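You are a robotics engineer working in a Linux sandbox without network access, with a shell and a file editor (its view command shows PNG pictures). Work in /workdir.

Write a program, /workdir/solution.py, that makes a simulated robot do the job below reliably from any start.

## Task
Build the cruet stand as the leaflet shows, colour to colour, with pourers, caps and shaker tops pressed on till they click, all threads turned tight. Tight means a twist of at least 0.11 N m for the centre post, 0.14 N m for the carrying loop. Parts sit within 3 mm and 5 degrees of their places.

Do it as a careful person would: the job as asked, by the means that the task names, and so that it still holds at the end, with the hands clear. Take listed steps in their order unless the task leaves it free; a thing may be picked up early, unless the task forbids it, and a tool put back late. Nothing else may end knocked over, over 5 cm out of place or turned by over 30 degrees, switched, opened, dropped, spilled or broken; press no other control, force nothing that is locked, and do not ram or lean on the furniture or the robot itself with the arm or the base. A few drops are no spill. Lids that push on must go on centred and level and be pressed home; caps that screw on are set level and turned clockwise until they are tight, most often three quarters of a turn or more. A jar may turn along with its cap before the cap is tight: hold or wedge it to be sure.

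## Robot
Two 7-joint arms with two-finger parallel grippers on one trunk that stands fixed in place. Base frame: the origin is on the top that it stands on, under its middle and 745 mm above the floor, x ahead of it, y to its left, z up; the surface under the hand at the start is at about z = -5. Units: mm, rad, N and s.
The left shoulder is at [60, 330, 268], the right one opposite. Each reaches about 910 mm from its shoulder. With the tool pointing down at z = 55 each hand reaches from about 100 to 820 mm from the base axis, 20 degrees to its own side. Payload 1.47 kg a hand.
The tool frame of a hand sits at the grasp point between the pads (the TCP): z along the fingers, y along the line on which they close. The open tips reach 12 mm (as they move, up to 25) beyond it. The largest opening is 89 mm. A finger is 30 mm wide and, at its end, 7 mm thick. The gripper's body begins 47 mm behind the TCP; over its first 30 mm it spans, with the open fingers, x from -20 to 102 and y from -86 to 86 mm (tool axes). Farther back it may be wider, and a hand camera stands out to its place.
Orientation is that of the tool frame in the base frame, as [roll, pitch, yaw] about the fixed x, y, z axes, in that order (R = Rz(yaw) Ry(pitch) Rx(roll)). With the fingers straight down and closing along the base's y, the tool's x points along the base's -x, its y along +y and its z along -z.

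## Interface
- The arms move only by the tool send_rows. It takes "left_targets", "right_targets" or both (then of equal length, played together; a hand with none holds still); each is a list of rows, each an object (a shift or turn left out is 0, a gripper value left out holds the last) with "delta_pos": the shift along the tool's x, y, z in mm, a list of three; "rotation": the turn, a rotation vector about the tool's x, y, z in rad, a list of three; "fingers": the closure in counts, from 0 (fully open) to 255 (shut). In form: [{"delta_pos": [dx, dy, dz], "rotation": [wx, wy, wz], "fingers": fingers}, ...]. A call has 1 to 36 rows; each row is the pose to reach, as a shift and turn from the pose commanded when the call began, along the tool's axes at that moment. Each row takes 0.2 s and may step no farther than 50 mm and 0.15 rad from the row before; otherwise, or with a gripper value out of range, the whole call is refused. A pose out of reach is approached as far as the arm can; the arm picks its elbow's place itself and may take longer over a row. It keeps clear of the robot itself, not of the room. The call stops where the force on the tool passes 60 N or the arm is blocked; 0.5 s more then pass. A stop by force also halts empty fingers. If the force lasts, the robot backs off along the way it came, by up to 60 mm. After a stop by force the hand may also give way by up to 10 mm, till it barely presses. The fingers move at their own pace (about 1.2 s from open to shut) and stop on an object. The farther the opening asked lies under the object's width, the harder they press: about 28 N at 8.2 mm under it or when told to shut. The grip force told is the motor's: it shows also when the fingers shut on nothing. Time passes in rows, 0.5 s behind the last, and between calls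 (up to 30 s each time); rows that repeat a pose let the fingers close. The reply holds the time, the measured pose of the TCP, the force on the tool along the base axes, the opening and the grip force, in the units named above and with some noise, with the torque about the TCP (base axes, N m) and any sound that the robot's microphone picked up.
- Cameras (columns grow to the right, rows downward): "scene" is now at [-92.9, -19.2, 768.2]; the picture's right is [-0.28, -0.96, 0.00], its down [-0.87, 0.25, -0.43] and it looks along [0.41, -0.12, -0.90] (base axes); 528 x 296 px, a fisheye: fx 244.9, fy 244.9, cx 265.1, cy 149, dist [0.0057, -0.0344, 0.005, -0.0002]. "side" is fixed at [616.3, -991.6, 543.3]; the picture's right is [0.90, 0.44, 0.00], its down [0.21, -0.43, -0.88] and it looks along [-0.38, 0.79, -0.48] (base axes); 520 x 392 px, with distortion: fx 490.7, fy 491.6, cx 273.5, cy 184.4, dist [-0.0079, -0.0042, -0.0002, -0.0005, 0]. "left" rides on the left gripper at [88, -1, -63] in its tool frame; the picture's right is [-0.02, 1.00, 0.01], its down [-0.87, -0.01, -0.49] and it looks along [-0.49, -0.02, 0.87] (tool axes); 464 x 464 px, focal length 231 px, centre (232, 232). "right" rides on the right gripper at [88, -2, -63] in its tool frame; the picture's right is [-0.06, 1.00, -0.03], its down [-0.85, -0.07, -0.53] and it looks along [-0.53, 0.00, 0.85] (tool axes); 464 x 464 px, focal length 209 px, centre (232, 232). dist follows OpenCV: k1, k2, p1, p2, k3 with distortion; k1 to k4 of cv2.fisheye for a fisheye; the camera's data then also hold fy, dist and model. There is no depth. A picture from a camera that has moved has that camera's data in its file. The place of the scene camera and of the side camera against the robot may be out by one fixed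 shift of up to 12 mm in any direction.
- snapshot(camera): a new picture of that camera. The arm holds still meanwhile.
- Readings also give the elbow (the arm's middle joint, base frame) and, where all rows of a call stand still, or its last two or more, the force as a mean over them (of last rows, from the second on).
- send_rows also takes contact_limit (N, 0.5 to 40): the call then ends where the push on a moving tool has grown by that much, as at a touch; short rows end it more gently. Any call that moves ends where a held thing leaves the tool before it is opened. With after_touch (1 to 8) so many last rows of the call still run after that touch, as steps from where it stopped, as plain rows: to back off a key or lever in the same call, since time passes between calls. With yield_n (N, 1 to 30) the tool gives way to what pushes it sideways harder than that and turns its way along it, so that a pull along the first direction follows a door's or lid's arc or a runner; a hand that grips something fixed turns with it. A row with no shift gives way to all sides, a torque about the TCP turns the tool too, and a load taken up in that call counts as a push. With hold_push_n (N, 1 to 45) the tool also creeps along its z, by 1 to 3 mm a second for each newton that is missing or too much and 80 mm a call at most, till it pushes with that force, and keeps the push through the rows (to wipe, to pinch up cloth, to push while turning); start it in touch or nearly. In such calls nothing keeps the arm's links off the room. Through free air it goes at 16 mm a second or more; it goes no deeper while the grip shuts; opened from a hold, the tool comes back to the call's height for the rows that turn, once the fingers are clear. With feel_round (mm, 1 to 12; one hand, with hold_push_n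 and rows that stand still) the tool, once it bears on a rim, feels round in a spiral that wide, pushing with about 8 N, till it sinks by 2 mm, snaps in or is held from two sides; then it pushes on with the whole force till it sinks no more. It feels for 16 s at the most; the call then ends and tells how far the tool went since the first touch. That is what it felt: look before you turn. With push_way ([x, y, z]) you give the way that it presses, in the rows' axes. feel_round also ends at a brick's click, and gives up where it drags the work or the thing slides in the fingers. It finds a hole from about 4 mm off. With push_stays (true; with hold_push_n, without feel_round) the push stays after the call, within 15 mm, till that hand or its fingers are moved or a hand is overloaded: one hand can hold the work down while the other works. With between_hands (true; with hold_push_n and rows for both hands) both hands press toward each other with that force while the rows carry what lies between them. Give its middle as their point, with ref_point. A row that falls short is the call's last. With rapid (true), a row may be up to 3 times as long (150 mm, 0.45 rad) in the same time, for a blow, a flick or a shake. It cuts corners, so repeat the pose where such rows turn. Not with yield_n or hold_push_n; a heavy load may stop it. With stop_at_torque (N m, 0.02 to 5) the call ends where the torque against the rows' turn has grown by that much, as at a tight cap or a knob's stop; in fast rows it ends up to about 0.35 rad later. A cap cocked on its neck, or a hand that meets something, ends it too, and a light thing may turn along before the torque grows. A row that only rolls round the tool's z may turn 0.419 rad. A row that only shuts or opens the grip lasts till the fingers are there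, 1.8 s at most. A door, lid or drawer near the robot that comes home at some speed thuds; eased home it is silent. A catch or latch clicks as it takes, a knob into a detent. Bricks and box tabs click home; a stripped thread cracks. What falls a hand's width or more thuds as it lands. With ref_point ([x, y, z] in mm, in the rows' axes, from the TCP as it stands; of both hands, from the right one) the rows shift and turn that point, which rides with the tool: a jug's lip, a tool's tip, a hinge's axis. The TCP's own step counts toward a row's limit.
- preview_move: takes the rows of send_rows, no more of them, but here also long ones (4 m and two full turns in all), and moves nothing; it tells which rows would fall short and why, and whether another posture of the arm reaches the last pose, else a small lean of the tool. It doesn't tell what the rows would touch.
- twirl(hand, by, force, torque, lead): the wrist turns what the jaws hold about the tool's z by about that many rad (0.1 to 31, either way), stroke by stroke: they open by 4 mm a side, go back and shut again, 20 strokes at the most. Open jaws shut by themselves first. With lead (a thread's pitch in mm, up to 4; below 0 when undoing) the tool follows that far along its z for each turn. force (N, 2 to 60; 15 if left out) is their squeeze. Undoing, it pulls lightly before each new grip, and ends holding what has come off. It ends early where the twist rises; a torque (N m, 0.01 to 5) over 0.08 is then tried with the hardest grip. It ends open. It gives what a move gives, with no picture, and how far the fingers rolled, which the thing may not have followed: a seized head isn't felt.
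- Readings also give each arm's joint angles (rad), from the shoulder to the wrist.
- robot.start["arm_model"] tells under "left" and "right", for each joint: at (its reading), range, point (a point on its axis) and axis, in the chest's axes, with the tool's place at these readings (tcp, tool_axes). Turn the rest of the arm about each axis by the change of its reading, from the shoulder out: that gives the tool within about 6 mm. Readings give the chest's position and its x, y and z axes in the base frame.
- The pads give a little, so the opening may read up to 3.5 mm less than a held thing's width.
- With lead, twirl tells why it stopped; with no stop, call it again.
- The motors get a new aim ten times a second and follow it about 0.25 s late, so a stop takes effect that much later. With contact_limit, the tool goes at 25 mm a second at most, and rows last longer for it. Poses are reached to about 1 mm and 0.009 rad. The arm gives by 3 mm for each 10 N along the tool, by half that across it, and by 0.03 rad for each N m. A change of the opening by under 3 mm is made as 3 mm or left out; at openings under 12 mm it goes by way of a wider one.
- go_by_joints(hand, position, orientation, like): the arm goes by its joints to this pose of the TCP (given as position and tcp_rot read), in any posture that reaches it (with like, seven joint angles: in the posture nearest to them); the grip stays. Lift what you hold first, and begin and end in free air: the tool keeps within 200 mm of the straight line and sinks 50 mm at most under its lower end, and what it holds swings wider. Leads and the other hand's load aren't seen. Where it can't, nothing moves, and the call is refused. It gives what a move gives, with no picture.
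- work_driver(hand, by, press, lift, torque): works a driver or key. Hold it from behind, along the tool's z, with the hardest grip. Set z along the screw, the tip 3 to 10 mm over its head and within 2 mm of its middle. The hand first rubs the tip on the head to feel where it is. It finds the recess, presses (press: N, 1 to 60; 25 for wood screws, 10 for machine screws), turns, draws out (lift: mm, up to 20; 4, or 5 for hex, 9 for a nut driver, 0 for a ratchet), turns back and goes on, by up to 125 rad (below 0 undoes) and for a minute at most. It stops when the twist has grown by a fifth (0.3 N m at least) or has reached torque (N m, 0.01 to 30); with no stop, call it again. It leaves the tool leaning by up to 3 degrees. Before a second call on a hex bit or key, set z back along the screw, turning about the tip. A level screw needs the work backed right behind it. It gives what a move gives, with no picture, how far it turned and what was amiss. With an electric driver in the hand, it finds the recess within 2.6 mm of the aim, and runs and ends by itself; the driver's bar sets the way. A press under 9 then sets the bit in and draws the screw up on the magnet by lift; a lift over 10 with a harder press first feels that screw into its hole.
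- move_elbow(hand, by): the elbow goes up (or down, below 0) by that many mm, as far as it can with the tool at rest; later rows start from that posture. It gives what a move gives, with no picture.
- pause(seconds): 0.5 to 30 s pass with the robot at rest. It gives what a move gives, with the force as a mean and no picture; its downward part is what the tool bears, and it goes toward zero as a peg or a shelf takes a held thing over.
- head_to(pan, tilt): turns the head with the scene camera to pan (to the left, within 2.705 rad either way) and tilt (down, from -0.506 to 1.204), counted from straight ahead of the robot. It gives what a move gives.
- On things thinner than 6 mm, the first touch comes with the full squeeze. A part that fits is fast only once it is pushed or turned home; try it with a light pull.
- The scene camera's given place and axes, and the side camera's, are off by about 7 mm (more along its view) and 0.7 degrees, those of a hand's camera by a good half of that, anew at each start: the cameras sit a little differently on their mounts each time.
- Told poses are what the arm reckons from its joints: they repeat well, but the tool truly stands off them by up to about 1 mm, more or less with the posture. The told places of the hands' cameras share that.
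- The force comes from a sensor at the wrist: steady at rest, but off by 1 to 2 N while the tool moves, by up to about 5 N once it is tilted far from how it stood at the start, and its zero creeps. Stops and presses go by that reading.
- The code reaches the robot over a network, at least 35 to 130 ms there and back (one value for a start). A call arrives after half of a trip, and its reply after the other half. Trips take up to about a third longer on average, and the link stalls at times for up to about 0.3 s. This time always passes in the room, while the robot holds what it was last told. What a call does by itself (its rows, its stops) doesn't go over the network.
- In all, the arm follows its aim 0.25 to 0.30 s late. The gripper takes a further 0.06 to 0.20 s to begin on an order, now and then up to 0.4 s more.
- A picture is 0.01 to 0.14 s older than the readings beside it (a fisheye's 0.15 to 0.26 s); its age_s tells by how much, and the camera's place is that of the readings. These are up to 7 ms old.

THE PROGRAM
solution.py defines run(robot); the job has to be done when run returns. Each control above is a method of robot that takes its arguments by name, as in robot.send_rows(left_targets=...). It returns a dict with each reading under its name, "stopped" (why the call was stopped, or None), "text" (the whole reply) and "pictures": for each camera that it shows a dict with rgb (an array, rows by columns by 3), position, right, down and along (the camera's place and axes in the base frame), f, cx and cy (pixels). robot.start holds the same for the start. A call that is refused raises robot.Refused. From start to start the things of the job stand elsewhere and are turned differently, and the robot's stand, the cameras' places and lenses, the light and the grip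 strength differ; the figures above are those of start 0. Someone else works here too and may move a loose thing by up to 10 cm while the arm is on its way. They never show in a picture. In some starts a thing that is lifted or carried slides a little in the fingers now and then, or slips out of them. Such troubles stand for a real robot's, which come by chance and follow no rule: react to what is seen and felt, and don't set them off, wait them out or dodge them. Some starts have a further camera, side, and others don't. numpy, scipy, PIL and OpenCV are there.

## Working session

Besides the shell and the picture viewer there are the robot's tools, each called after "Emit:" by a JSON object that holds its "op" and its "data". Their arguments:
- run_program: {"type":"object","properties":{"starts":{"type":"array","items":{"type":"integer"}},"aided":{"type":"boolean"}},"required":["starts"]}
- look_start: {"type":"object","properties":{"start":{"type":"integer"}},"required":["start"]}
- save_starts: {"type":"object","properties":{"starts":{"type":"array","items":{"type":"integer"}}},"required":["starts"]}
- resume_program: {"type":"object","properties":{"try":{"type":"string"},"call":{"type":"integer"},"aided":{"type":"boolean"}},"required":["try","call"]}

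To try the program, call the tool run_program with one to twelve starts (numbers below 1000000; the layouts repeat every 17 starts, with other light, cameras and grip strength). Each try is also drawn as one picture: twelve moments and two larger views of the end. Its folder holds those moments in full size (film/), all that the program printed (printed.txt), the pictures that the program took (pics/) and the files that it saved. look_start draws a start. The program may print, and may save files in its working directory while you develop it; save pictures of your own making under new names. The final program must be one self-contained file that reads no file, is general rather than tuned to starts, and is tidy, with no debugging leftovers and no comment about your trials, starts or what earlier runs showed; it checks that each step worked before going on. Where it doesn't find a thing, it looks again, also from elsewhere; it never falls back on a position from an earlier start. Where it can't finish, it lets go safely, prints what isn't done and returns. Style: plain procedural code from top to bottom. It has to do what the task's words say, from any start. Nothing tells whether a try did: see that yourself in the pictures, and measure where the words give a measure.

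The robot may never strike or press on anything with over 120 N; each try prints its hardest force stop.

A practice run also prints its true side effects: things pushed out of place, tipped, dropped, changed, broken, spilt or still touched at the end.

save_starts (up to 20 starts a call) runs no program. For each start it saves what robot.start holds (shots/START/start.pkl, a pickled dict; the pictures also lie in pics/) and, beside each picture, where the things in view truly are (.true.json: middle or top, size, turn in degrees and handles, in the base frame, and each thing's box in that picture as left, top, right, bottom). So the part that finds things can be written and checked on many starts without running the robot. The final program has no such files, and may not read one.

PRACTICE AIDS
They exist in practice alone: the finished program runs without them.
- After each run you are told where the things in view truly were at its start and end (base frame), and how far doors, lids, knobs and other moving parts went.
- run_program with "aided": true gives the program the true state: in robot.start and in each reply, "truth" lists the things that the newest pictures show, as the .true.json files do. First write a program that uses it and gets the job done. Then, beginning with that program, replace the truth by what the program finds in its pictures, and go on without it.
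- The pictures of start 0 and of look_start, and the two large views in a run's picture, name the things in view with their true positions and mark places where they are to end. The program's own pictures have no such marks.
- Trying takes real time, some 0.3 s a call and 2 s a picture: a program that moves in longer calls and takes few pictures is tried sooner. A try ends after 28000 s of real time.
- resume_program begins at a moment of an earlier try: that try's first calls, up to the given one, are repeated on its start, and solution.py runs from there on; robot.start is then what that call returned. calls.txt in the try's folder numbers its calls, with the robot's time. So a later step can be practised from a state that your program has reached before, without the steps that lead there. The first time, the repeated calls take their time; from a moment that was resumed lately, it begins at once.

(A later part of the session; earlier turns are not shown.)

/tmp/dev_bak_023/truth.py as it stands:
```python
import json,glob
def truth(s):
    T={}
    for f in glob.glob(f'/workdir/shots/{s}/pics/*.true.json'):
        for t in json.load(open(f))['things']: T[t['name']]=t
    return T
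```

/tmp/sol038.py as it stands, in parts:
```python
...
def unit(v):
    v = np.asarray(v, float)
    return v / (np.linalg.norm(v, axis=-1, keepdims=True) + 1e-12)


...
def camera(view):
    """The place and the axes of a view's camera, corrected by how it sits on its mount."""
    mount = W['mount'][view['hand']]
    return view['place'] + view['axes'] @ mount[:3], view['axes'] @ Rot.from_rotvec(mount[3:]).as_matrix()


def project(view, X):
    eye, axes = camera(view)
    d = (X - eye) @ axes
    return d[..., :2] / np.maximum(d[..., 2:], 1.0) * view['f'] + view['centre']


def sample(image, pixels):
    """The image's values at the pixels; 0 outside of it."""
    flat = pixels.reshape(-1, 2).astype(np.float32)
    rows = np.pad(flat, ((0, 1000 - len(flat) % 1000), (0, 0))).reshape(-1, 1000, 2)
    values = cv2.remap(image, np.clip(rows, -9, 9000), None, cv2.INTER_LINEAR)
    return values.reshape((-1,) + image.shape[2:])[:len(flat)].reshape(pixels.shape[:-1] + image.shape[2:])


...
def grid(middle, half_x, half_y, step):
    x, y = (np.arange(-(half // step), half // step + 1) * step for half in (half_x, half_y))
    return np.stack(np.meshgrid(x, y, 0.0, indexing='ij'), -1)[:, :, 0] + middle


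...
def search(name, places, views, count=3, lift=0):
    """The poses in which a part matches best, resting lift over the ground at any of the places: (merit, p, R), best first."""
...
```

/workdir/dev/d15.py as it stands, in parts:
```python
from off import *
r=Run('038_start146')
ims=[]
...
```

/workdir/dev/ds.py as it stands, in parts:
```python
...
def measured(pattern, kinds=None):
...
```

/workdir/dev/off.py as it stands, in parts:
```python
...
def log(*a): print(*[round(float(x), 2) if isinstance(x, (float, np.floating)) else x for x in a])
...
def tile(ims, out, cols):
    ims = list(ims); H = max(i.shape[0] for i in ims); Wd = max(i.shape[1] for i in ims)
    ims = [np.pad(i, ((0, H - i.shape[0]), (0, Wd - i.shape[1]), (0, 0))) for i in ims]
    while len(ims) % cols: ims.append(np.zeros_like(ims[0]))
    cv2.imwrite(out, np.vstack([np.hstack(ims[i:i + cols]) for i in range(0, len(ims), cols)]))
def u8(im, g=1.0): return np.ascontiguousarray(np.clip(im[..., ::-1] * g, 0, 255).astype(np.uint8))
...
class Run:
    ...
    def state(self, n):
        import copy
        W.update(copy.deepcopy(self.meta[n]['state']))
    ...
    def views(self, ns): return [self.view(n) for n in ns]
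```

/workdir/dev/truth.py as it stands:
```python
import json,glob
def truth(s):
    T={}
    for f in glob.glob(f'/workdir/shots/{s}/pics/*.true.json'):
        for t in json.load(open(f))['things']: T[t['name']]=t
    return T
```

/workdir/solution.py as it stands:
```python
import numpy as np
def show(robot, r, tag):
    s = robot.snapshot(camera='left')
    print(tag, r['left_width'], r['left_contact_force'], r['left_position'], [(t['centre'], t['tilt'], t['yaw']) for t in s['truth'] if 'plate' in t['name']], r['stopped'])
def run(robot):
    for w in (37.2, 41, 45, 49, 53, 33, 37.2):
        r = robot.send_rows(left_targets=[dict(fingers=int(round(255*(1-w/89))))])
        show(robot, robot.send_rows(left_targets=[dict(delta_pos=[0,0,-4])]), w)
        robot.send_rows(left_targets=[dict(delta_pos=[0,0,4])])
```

```bash
cd /workdir; cp /tmp/sol038.py solution.py; cd dev; grep -n "measured green top\|measured orange top" ../runs/038_start149/log.txt | cut -c1-200; cat ov.py; cat p3_eye.py p4_shape.py
```

```text
1184:[1354.7 1684] measured orange top 0.0 0.72 0.0 [466.1  -23.37   0.53] [ 0. -0.  1.] [-0.68  0.76  0.52] [186, 187]
1271:[1424.6 1775] measured green top 0.0 0.71 0.0 [302.24 501.6    0.7 ] [0. 0. 1.] [ 1.1  -1.24  0.7 ] [193, 194]
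1303:[1461.3 1815] measured green top 0.0 0.61 0.0 [352.17 569.35   2.37] [-0. -0.  1.] [1.27 0.61 2.52] [200, 201]
1337:[1497.6 1849] measured green top 0.0 0.57 0.0 [347.53 559.46   3.66] [0. 0. 1.] [ 2.34 -2.37  3.81] [207, 208]
1398:[1561.9 1923] measured green top 0.0 0.64 0.0 [361.41 -69.88   3.83] [0. 0. 1.] [-3.27 -0.57  0.57] [211, 212]
1528:[1675.3 2077] measured green top 0.0 0.66 0.0 [464.21 -60.52   3.77] [-0.  0.  1.] [-0.11  0.37 -0.16] [218, 219]
1658:[1788.2 2240] measured green top 0.0 0.66 0.0 [464.51 -61.59   3.5 ] [-0.  0.  1.] [-0.07 -0.66 -0.18] [225, 226]
1789:[1902.4 2397] measured green top 0.0 0.7 0.0 [364.55 -70.79   3.67] [0. 0. 1.] [-0.22 -0.33  0.18] [232, 233]
1921:[2017.9 2555] measured green top 0.0 0.66 0.0 [463.94 -60.41  14.92] [ 0. -0. -1.] [ 0.06  0.27 -1.95] [239, 240]
1978:[2056.6 2595] measured green top 0.0 0.27 0.0 [377.15 -63.93  20.06] [ 0.54 -0.84  0.  ] [16.17 -0.16 -1.36] [242, 243]
1990:[2069.7 2606] measured green top 0.0 0.63 0.0 [391.47 -81.22   2.39] [-0.  0.  1.] [-0.64  0.6   2.54] [247, 248]
2121:[2181.5 2764] measured green top 0.0 0.67 0.0 [463.97 -59.02  14.96] [ 0. -0. -1.] [-0.42  1.77 -0.03] [254, 255]
2181:[2227.3 2810] measured green top 0.0 0.69 0.0 [ 400.42 -102.89   15.2 ] [ 0. -0. -1.] [-1.68  1.28  2.35] [260, 261]
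2241:[2271.7 2854] measured green top 0.0 0.69 0.0 [387.33 -99.13  15.25] [-0. -0. -1.] [-3.66  0.78  2.4 ] [266, 267]
2350:[2354.1 2931] measured green top 0.0 0.57 0.0 [358.41 -66.95  19.86] [ 0.8 -0.6 -0. ] [-1.19 -1.56 -1.22] [281, 282]
from off import *
# ov.py run cols scale n n n ... : pictures with the outlines of all known parts (state at that snap)
r=Run(sys.argv[1]); cols=int(sys.argv[2]); sc=float(sys.argv[3]); ims=[]
for a in sys.argv[4:]:
    n=int(a.rstrip('x')); r.state(n); v=r.view(n); im=cv2.resize(u8(255*(v['rgb']/255)**0.7),None,fx=sc,fy=sc,interpolation=cv2.INTER_CUBIC)
    things=[(RIMS,*W['base'])] if 'base' in W else []
    held={g['name']:h for h,g in W['held'].items()}
    for name,part in W['parts'].items(): things.append((KINDS[kind_of(name)]['shape'],)+(held_pose(held[name]) if name in held else (part['p'],part['R'])))
    for shape,p,R in things if not a.endswith('x') else []:
        if (p-camera(v)[0])@camera(v)[1][:,2]<20: continue
        X,T,o=outline(shape,(camera(v)[0]-p)@R)
        for q in (project(v,X@R.T+p)+0.5)*sc-0.5:
            if abs(q).max()<3000: cv2.circle(im,tuple(np.round(q*4).astype(int)),1,(0,255,0),-1,cv2.LINE_8,2)
    im=np.ascontiguousarray(im[::-1,::-1]); cv2.putText(im,str(n),(4,14),0,0.5,(0,255,255),1); ims.append(im)
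tile(ims,'/tmp/m.png',cols)


# ---------------------------------------------------------------- pictures

def camera(view):
    """The place and the axes of a view's camera, corrected by how it sits on its mount."""
    mount = W['mount'][view['hand']]
    return view['place'] + view['axes'] @ mount[:3], view['axes'] @ Rot.from_rotvec(mount[3:]).as_matrix()


def project(view, X):
    eye, axes = camera(view)
    d = (X - eye) @ axes
    return d[..., :2] / np.maximum(d[..., 2:], 1.0) * view['f'] + view['centre']


def sample(image, pixels):
    """The image's values at the pixels; 0 outside of it."""
    flat = pixels.reshape(-1, 2).astype(np.float32)
    rows = np.pad(flat, ((0, 1000 - len(flat) % 1000), (0, 0))).reshape(-1, 1000, 2)
    values = cv2.remap(image, np.clip(rows, -9, 9000), None, cv2.INTER_LINEAR)
    return values.reshape((-1,) + image.shape[2:])[:len(flat)].reshape(pixels.shape[:-1] + image.shape[2:])


BALL = unit(np.random.default_rng(0).normal(size=(100, 3)))


def cover(view, mask, balls):
    """Clears the mask where the hull of some balls (x, y, z, radius) stands in the picture."""
    eye, axes = camera(view)
    X = (balls[:, None, :3] + balls[:, None, 3:] * BALL).reshape(-1, 3)
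    X = X[(X - eye) @ axes[:, 2] > 10]
    if len(X) > 2:
        cv2.fillConvexPoly(mask, cv2.convexHull(project(view, X).astype(np.int32)), 0)


def edge_field(rgb):
    """The edges of a picture as vectors of twice their normal's angle, 1 long where an edge is plain."""
    level = 8 * (cv2.GaussianBlur(rgb.mean(2), (0, 0), 2)[..., None] + 20)
    gx, gy = cv2.Sobel(rgb, -1, 1, 0) / level, cv2.Sobel(rgb, -1, 0, 1) / level
    field = np.dstack([(gx * gx - gy * gy).mean(2), (2 * gx * gy).mean(2)])
    power = (gx * gx + gy * gy).mean(2)
    return cv2.GaussianBlur(field / (power[..., None] + 0.04 ** 2), (0, 0), 0.7)


def snap(hand):
    """A new view of a hand's camera. Its mask `clear` leaves out what the robot itself hides."""
    reply = W['robot'].snapshot(camera=hand)
    picture = reply['pictures'][hand]
    rgb = cv2.GaussianBlur(np.asarray(picture['rgb'], np.float32), (0, 0), 0.7)
    view = dict(hand=hand, place=np.array(picture['position'], float), f=picture['f'], rgb=rgb,
                axes=Rot.from_matrix(np.c_[picture['right'], picture['down'], picture['along']]).as_matrix(),
                centre=np.array([picture['cx'], picture['cy']]) - 0.5, clear=np.zeros(rgb.shape[:2], np.float32))
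    view['clear'][4:-4, 4:-4] = 1
    (p, R), balls = tool_pose(hand), hand_balls(opening(hand))
    for group in (balls[:20], balls[20:40], balls[40:43], balls[43:46], balls[46:64]):
        cover(view, view['clear'], np.c_[group[:, :3] @ R.T + p, 1.25 * group[:, 3] + 1])
    view['edges'] = edges = edge_field(rgb)
    view['corners'] = cv2.GaussianBlur(np.linalg.norm(edges, axis=2), (0, 0), 6) - np.linalg.norm(cv2.GaussianBlur(edges, (0, 0), 6), axis=2)
    view['albedo'] = rgb / (2 * cv2.medianBlur(rgb.mean(2).astype(np.uint8), 101)[..., None].astype(np.float32) + 1)
    keep(view, picture, reply.get('truth'))  # DEV
    return view


# For each colour: its hue and how far that may stray (degrees), and the saturation at which it begins.
HUES = dict(blue=(220, 25, 0.3), orange=(22, 11, 0.4), green=(132, 25, 0.25), yellow=(46, 11, 0.4), red=(1, 12, 0.4))


def likeness(rgb, colour):
    """How well pixels (1 is white) match a colour, from 0 to 1."""
    hue, saturation, value = cv2.cvtColor(np.float32(rgb).reshape(1, -1, 3), cv2.COLOR_RGB2HSV)[0].T
    if colour == 'black':
        match = np.clip((0.5 - value) / 0.2, 0, 1) * np.clip((0.6 - saturation) / 0.25, 0, 1)
    else:
        middle, stray, least = HUES[colour]
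        match = np.exp(-0.5 * (((hue - middle + 180) % 360 - 180) / stray) ** 2) * np.clip((saturation - least) / 0.2, 0, 1)
    return match.reshape(np.shape(rgb)[:-1])


# ---------------------------------------------------------------- shapes

def solid(profile, at=(0, 0, 0), axis=UP):
    """A turned body. Its profile is a polygon of (radius, height), counterclockwise."""
    profile = np.array(profile, float)
    mask = np.zeros((int(4 * profile[:, 1].max()) + 9, int(4 * profile[:, 0].max()) + 5), np.uint8)
    cv2.fillPoly(mask, [np.round((profile + [0, 1]) * 64).astype(np.int32)], 1, shift=4)
    return dict(profile=profile, at=np.array(at, float), axis=np.array(axis, float), mask=cv2.erode(mask, np.ones((3, 3))) > 0)


def tube(inner, outer, height, **place):
    return solid([(inner, 0), (outer, 0), (outer, height), (inner, height)], **place)


def inside(shape, X):
    hit = np.zeros(X.shape[:-1], bool)
    for s in shape:
        d = X - s['at']
        z = d @ s['axis']
        r = np.sqrt(np.maximum((d * d).sum(-1) - z * z, 0))
        rows, columns = s['mask'].shape
        hit |= s['mask'][np.clip(np.round(4 * z + 4).astype(int), 0, rows - 1), np.minimum(np.round(4 * r).astype(int), columns - 1)]
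    return hit


def contours(s, eye):
    """Points on the rims and on the sides of a turned body as seen from eye, with their tangents."""
    a, profile = s['axis'], s['profile']
    height = (eye - s['at']) @ a
    u = eye - s['at'] - height * a + 1e-6
    distance, u = np.linalg.norm(u), unit(u)
    v = np.cross(a, u)
    sides = np.roll(profile, -1, 0) - profile
    normals = unit(np.c_[sides[:, 1], -sides[:, 0]])
    points, tangents = [], []
    for i, ((r, z), (dr, dz)) in enumerate(zip(profile, sides)):
        angle = (np.arange(int(2 * r)) + 0.5) * 2 * np.pi / max(int(2 * r), 1)
        faces = [(distance * np.cos(angle) - r) * n[0] + (height - z) * n[1] > 0 for n in (normals[i - 1], normals[i])]
        angle = angle[(faces[0] != faces[1]) | (faces[0] & (normals[i - 1] @ normals[i] < 0.5))]
        out = np.cos(angle)[:, None] * u + np.sin(angle)[:, None] * v
        points.append(r * out + z * a)
        tangents.append(np.cross(a, out))
        cosine = (r + (height - z) * dr / dz) / distance if dz and r else 1
        for sign in (-1, 1) if abs(cosine) < 1 else ():
            out = cosine * u + sign * np.sqrt(1 - cosine ** 2) * v
            count = int(np.hypot(dr, dz) / 3 + 0.5)
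            t = (np.arange(count)[:, None] + 0.5) / max(count, 1)
            points.append((r + t * dr) * out + (z + t * dz) * a)
            tangents.append(np.tile(unit(dr * out + dz * a), (count, 1)))
    return np.vstack(points) + s['at'], np.vstack(tangents)


def outline(shape, eye):
    """The edges of a shape that show from eye: points, tangents, and which lie against the background."""
    X, T = (np.vstack(rows) for rows in zip(*(contours(s, eye) for s in shape)))
    ray, steps = unit(eye - X)[:, None], np.r_[1:12, 12:60:2, 60:150:5][:, None]
    shown = ~inside(shape, X[:, None] + ray * steps).any(1)
    X, T, ray = X[shown], T[shown], ray[shown]
    across = 0.8 * unit(np.cross(T, ray[:, 0]))
    behind = [inside(shape, Y[:, None] + ray * np.r_[-steps, [[0]], steps]).any(1) for Y in (X + across, X - across)]
    return X, T, behind[0] != behind[1]


def find_edges(view, image, X, T, reach):
    """For outline points: how a shift moves each across its edge, the way to that edge, and a weight."""
    across = unit(np.cross(T, camera(view)[0] - X))
    pixel = project(view, X)
    normal = unit(project(view, X + 0.1 * T) - pixel) @ [[0, 1], [-1, 0]]
    gain = ((project(view, X + 0.1 * across) - pixel) * normal).sum(1) * 10
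    t = np.arange(-reach - 1, reach + 1.01, 0.25)
    values = sample(image, pixel[:, None] + normal[:, None] * t[:, None])
    slope, t = np.linalg.norm(values[:, 6:] - values[:, :-6], axis=2), t[3:-3]
    peak = np.argmax(slope * np.exp(-0.5 * (t / reach) ** 2), 1)
    top = slope[np.arange(len(X)), peak]
    share = np.maximum(slope - 0.6 * top[:, None], 0) * (np.abs(t - t[peak, None]) < 1.3) + 1e-9
    weight = top ** 2 / (top ** 2 + 100) * (sample(view['clear'], pixel) > 0.99)
    return across * gain[:, None], (share * t).sum(1) / share.sum(1), weight


def fit(shape, p, R, views, spread, grey=1.0, mount_spread=1e-4, reaches=(4, 3, 2, 1.5, 1.5)):
    """Moves a shape till its outline lies on the edges in the views; also gives the share that does.

    spread tells how far it may shift along, and turn about, the base's axes. grey is the weight of
    brightness against colour. With mount_spread 1 the cameras' mounts are fitted along with it."""
    images = [view['rgb'] - (1 - grey) * view['rgb'].mean(2, keepdims=True) for view in views]
    stiffness = 0.25 / np.r_[spread, mount_spread * np.tile([4, 4, 5, 0.008, 0.008, 0.008], 2)] ** 2
    moved, share = np.r_[np.zeros(6), W['mount']['left'], W['mount']['right']] * (mount_spread == 1), 0.0
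    for reach in reaches if views else ():
        rows, ways, weights, counts = [], [], [], []
        for view, image in zip(views, images):
            eye = camera(view)[0]
            X, T, outer = outline(shape, (eye - p) @ R)
            X, T = X @ R.T + p, T @ R.T
            shift, way, weight = find_edges(view, image, X, T, reach)
            mounts = [np.hstack([shift @ view['axes'], np.cross(X - eye, shift) @ view['axes']]) * -(view['hand'] == hand) for hand in HANDS]
            rows.append(np.hstack([shift, np.cross(X - p, shift)] + mounts))
            ways.append(way)
            weights.append(weight * np.where(outer, 1, 0.4))
            counts.append(outer & (weight > 0))
        J, way, weight, counted = np.vstack(rows), np.hstack(ways), np.hstack(weights), np.hstack(counts)
        step = np.zeros(18)
        for _ in range(6):
            trust = weight / (1 + ((way - J @ step) / (0.35 * reach)) ** 2)
            step = np.linalg.solve(J.T @ (J * trust[:, None]) + np.diag(stiffness), J.T @ (trust * way) - stiffness * moved)
        moved += step
        p, R, share = p + step[:3], Rot.from_rotvec(step[3:6]).as_matrix() @ R, trust[counted].sum() / (counted.sum() + 10)
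        W['mount']['left'] += step[6:12]
        W['mount']['right'] += step[12:]
    return p, R, share
```

```bash
cd /workdir/dev; cat ds.py; cat > d16.py <<'E'
from off import *
import re
ims=[]
for d in ['038_start149','038_start147','038_start143','038_start146']:
    r=Run(d)
    for l in open(r.d+'/log.txt'):
        m=re.search(r'measured (\w+ top) 0.0 (\S+) 0.0 \[(.*?)\] \[(.*?)\] \[.*?\] \[(.*?)\]',l)
        if not m or float(m[2])<0.33: continue
        p=np.array(m[3].split(),float); ax=np.array(m[4].split(),float); ns=[int(x) for x in m[5].split(',')]
        r.state(ns[-1])
        for v in r.views(ns):
            c=project(v,p+6.5*ax); s=1.6; M=np.array([[s,0,75-c[0]*s],[0,s,75-c[1]*s]])
            im=np.ascontiguousarray(cv2.warpAffine(u8(255*(v['rgb']/255)**0.7),M,(150,150),flags=cv2.INTER_CUBIC)[::-1,::-1]); cv2.putText(im,str(v['n']),(2,12),0,0.4,(0,255,255),1); ims.append(im)
tile(ims,'/tmp/m.png',10)
E
python d16.py
```

```text
from off import *
import re
def measured(pattern, kinds=None):
    for d in sorted(glob.glob('/workdir/runs/%s_*'%pattern)):
        r=Run(d)
        for l in open(d+'/log.txt'):
            m=re.search(r'measured ([a-z ]+) ([\d.-]+) ([\d.-]+) ([\d.-]+) \[(.*?)\] \[(.*?)\] \[(.*?)\] \[(.*?)\]',l)
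            if m and (kinds is None or kind_of(m[1]) in kinds):
                name=m[1]; p=np.array(m[5].split(),float); a=unit(np.array(m[6].split(),float)); ns=eval(m[8]+',')
                T={t['name']:t for n in ns for t in (r.meta[n]['truth'] or [])}
                t=T.get(TN.get(name,name.replace(' cap',' spout cap').replace(' top',' shaker top')))
                r.state(ns[-1]); R=turn(UP,bearing(a))@turn([0,1,0],np.arccos(a[2]))
                yield r,name,p,R,r.views(ns),t,float(m[3])
```

View /tmp/m.png

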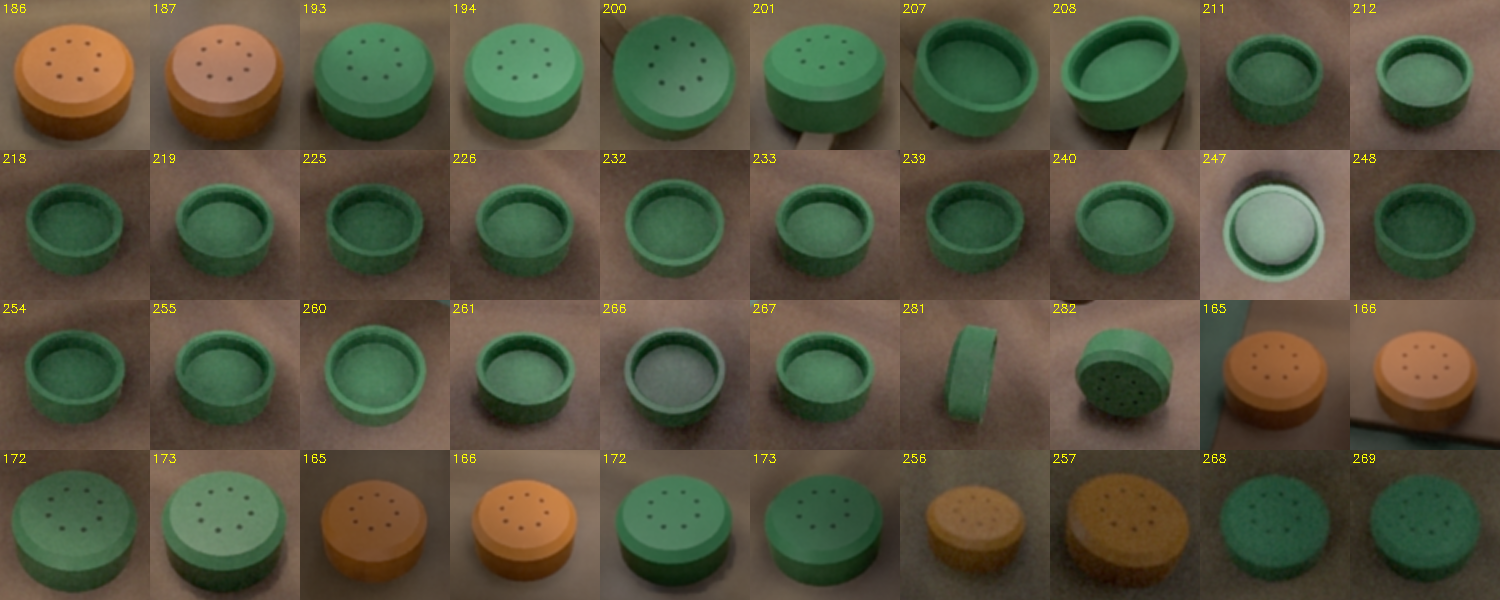

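```bash
cd /workdir/dev; cat > d17.py <<'E'
from ds import *
def un(kind,p,R,views,rad,blur):
    disc, shifts = (grid([0, 0, 0], half, half, step).reshape(-1, 3) for half, step in ((rad, 0.5), (1.5, 1.5)))
    disc, out = disc[np.linalg.norm(disc, axis=1) < rad], []
    for view in views:
        for end, sign in ((p, 1), (p + KINDS[kind]['height'] * R[:, 2], -1)):
            facing = -sign * R[:, 2] @ unit(camera(view)[0] - end)
            if facing > 0.25:
                g=view['rgb'].mean(2)
                g=cv2.GaussianBlur(g, (0, 0), 1) if not blur else cv2.morphologyEx(cv2.GaussianBlur(g, (0, 0), 1),cv2.MORPH_CLOSE,np.ones((blur,blur)))
                grey = sample(g, project(view, (disc[:, None] + shifts) @ R.T + end))
                uneven = (grey - (disc + UP) @ np.linalg.lstsq(disc + UP, grey, rcond=None)[0]).std(0) / (grey.mean(0) + 10)
                out.append(round(100*float(uneven.min()),1))
    return out
for pat in ('038','031','030'):
    for r,name,p,R,views,t,s in measured(pat,['top']):
        if s>0.33: print(r.s,name[:2],views[0]['n'],R[2,2].round(),un('top',p,R,views,16.5,0),un('top',p,R,views,16.5,5),un('top',p,R,views,15,0))
E
python d17.py | column -c 200
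```

```text
bash: column: command not found
```

```bash
cd /workdir/dev; python d17.py | paste - - 
```

```text
117 or 170 1.0 [4.6, 3.7] [2.8, 0.9] [4.6, 4.0]	117 gr 177 1.0 [4.7, 3.6] [1.8, 1.4] [5.1, 3.7]
122 or 186 1.0 [3.9, 3.2] [2.4, 1.2] [4.0, 3.3]	122 gr 193 1.0 [3.1, 3.0] [0.9, 1.1] [3.4, 3.2]
140 or 176 1.0 [6.0, 3.7] [4.7, 1.0] [5.7, 4.0]	140 gr 183 1.0 [4.2, 5.0] [1.4, 2.7] [4.4, 5.1]
141 or 161 1.0 [5.0, 3.5] [3.0, 0.9] [5.3, 3.7]	141 gr 168 1.0 [2.9, 3.1] [1.4, 2.0] [3.0, 3.2]
142 or 165 1.0 [4.8, 4.1] [2.6, 2.0] [5.0, 4.3]	142 gr 172 1.0 [5.7, 3.6] [3.7, 0.9] [5.7, 4.0]
143 or 165 1.0 [3.4, 3.7] [1.2, 1.9] [3.7, 3.9]	143 gr 172 1.0 [3.6, 4.4] [0.9, 2.9] [3.8, 4.2]
144 or 193 1.0 [3.1, 3.0] [1.1, 1.1] [3.4, 3.2]	144 gr 200 1.0 [3.2, 3.1] [2.0, 1.6] [3.4, 3.0]
145 or 199 1.0 [5.9, 4.1] [4.9, 3.0] [5.5, 3.9]	145 gr 206 1.0 [3.1, 3.6] [1.4, 1.6] [3.3, 3.7]
146 or 256 1.0 [2.5, 3.6] [1.6, 1.9] [2.4, 3.7]	146 gr 268 1.0 [3.8, 3.6] [2.2, 1.9] [3.9, 3.6]
147 or 165 1.0 [3.6, 2.8] [2.6, 1.3] [3.7, 3.0]	147 gr 172 1.0 [4.8, 4.5] [2.9, 1.3] [4.7, 4.8]
148 or 174 1.0 [2.5, 6.3] [1.7, 6.1] [2.3, 5.6]	148 gr 181 1.0 [5.9, 4.6] [4.0, 1.8] [5.9, 4.8]
149 or 186 1.0 [4.3, 4.6] [1.7, 2.1] [4.6, 4.8]	149 gr 193 1.0 [4.0, 4.0] [2.1, 1.3] [4.3, 4.2]
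149 gr 200 1.0 [5.4, 4.2] [2.8, 3.0] [5.6, 4.1]	149 gr 207 1.0 [13.7, 24.8] [12.1, 23.0] [11.5, 19.9]
149 gr 211 1.0 [21.0, 22.1] [16.0, 16.8] [19.3, 21.0]	149 gr 218 1.0 [12.8, 20.6] [10.1, 15.6] [11.7, 18.8]
149 gr 225 1.0 [13.4, 20.4] [10.5, 16.0] [12.0, 18.5]	149 gr 232 1.0 [12.6, 22.6] [9.3, 17.9] [10.5, 20.3]
149 gr 239 -1.0 [13.4, 19.6] [10.7, 15.5] [11.8, 18.1]	149 gr 247 1.0 [8.6, 12.8] [7.2, 10.3] [5.8, 10.5]
149 gr 254 -1.0 [13.1, 20.0] [10.3, 15.9] [11.0, 18.2]	149 gr 260 -1.0 [13.0, 21.2] [9.8, 18.1] [10.1, 19.6]
149 gr 266 -1.0 [20.8, 20.5] [16.9, 16.9] [17.5, 18.6]	149 gr 281 0.0 [7.5] [5.8] [5.1]
100 or 184 1.0 [3.9, 3.2] [2.3, 1.0] [4.0, 3.5]	100 gr 191 1.0 [3.9, 3.6] [2.4, 1.4] [4.0, 3.7]
102 or 169 1.0 [5.9, 3.1] [5.0, 1.2] [5.7, 3.3]	102 or 177 1.0 [3.7, 2.8] [1.0, 1.1] [4.0, 3.0]
102 gr 184 1.0 [7.3, 3.5] [6.7, 1.8] [6.6, 3.4]	103 or 192 1.0 [3.9, 3.8] [1.7, 1.8] [4.2, 4.1]
103 gr 199 1.0 [2.9, 4.6] [1.0, 3.8] [3.0, 4.0]	105 or 176 1.0 [6.2, 5.6] [5.1, 3.7] [5.9, 5.5]
105 gr 183 1.0 [3.8, 3.8] [1.1, 1.8] [4.1, 4.0]	107 or 171 1.0 [4.7, 6.9] [1.2, 3.7] [5.0, 7.0]
107 gr 178 1.0 [4.9, 4.9] [2.2, 1.1] [5.1, 5.3]	113 or 173 1.0 [4.8, 4.9] [2.0, 1.5] [5.2, 5.3]
113 gr 180 1.0 [4.1, 4.1] [1.0, 2.0] [4.4, 4.1]	114 or 171 1.0 [3.6, 5.1] [1.5, 4.2] [3.7, 4.9]
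114 gr 178 1.0 [4.0, 3.1] [2.7, 1.0] [4.0, 3.2]	117 or 227 1.0 [4.2, 3.7] [2.2, 1.0] [4.3, 4.0]
117 or 234 1.0 [3.7, 4.6] [1.0, 2.8] [3.9, 4.4]	117 gr 241 1.0 [4.7, 3.8] [1.9, 1.5] [5.0, 3.7]
119 or 167 1.0 [4.6, 2.8] [3.7, 1.2] [4.5, 2.9]	119 gr 174 1.0 [6.8, 3.9] [6.2, 2.4] [6.2, 3.9]
122 or 199 1.0 [4.1, 3.1] [2.6, 0.9] [4.0, 3.2]	122 gr 206 1.0 [3.2, 3.0] [1.1, 1.2] [3.5, 3.3]
124 or 159 1.0 [5.9, 4.4] [3.3, 1.1] [6.3, 4.8]	124 gr 166 1.0 [4.0, 3.6] [1.9, 1.8] [4.1, 3.8]
130 or 185 1.0 [4.7, 3.8] [2.9, 1.5] [4.6, 4.0]	130 gr 192 1.0 [4.6, 4.8] [2.2, 3.0] [4.9, 4.8]
57 or 191 1.0 [6.2, 6.3] [2.8, 3.7] [6.6, 6.5]	57 gr 198 1.0 [6.4, 4.9] [3.8, 1.6] [6.5, 5.3]
59 or 167 1.0 [3.8, 3.9] [0.9, 1.1] [4.1, 4.2]	59 gr 174 1.0 [4.5, 4.0] [2.1, 1.7] [4.7, 4.0]
60 or 169 1.0 [5.5, 5.5] [2.8, 3.9] [5.7, 5.5]	60 gr 176 1.0 [4.0, 4.2] [0.9, 0.7] [4.3, 4.5]
63 or 186 1.0 [3.8, 7.1] [2.0, 6.3] [3.8, 6.8]	63 gr 193 1.0 [3.7, 3.8] [1.1, 1.1] [4.0, 4.1]
65 or 163 1.0 [5.6, 4.0] [3.5, 1.2] [5.5, 4.4]	65 gr 170 1.0 [4.2, 4.0] [1.6, 1.1] [4.4, 4.2]
67 or 176 1.0 [5.3, 4.1] [4.1, 2.0] [5.2, 4.2]	67 gr 183 1.0 [5.5, 4.7] [2.9, 2.3] [5.7, 4.9]
69 or 207 1.0 [4.6, 4.7] [1.8, 1.1] [4.9, 5.1]	69 gr 214 1.0 [4.6, 3.3] [3.7, 1.0] [4.3, 3.5]
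70 or 175 1.0 [4.9, 5.5] [2.5, 2.2] [5.0, 5.8]	70 gr 182 1.0 [4.6, 4.1] [1.4, 1.9] [5.0, 4.4]
72 or 157 1.0 [4.4, 3.9] [2.3, 1.4] [4.5, 4.2]	72 gr 164 1.0 [3.2, 4.9] [1.8, 4.3] [3.2, 4.7]
75 or 178 1.0 [3.2, 2.9] [2.2, 1.3] [3.2, 3.0]	75 gr 185 1.0 [3.0, 3.5] [1.7, 2.3] [3.2, 3.3]
78 or 177 1.0 [5.3, 3.5] [3.6, 1.0] [5.2, 3.8]	78 gr 184 1.0 [4.8, 3.9] [2.5, 2.0] [4.6, 4.2]
81 or 172 1.0 [5.1, 5.5] [1.4, 3.0] [5.5, 5.6]	81 gr 179 1.0 [4.5, 4.3] [1.4, 2.2] [4.7, 4.7]
81 gr 186 1.0 [5.1, 6.0] [1.6, 2.8] [5.4, 6.4]	
```

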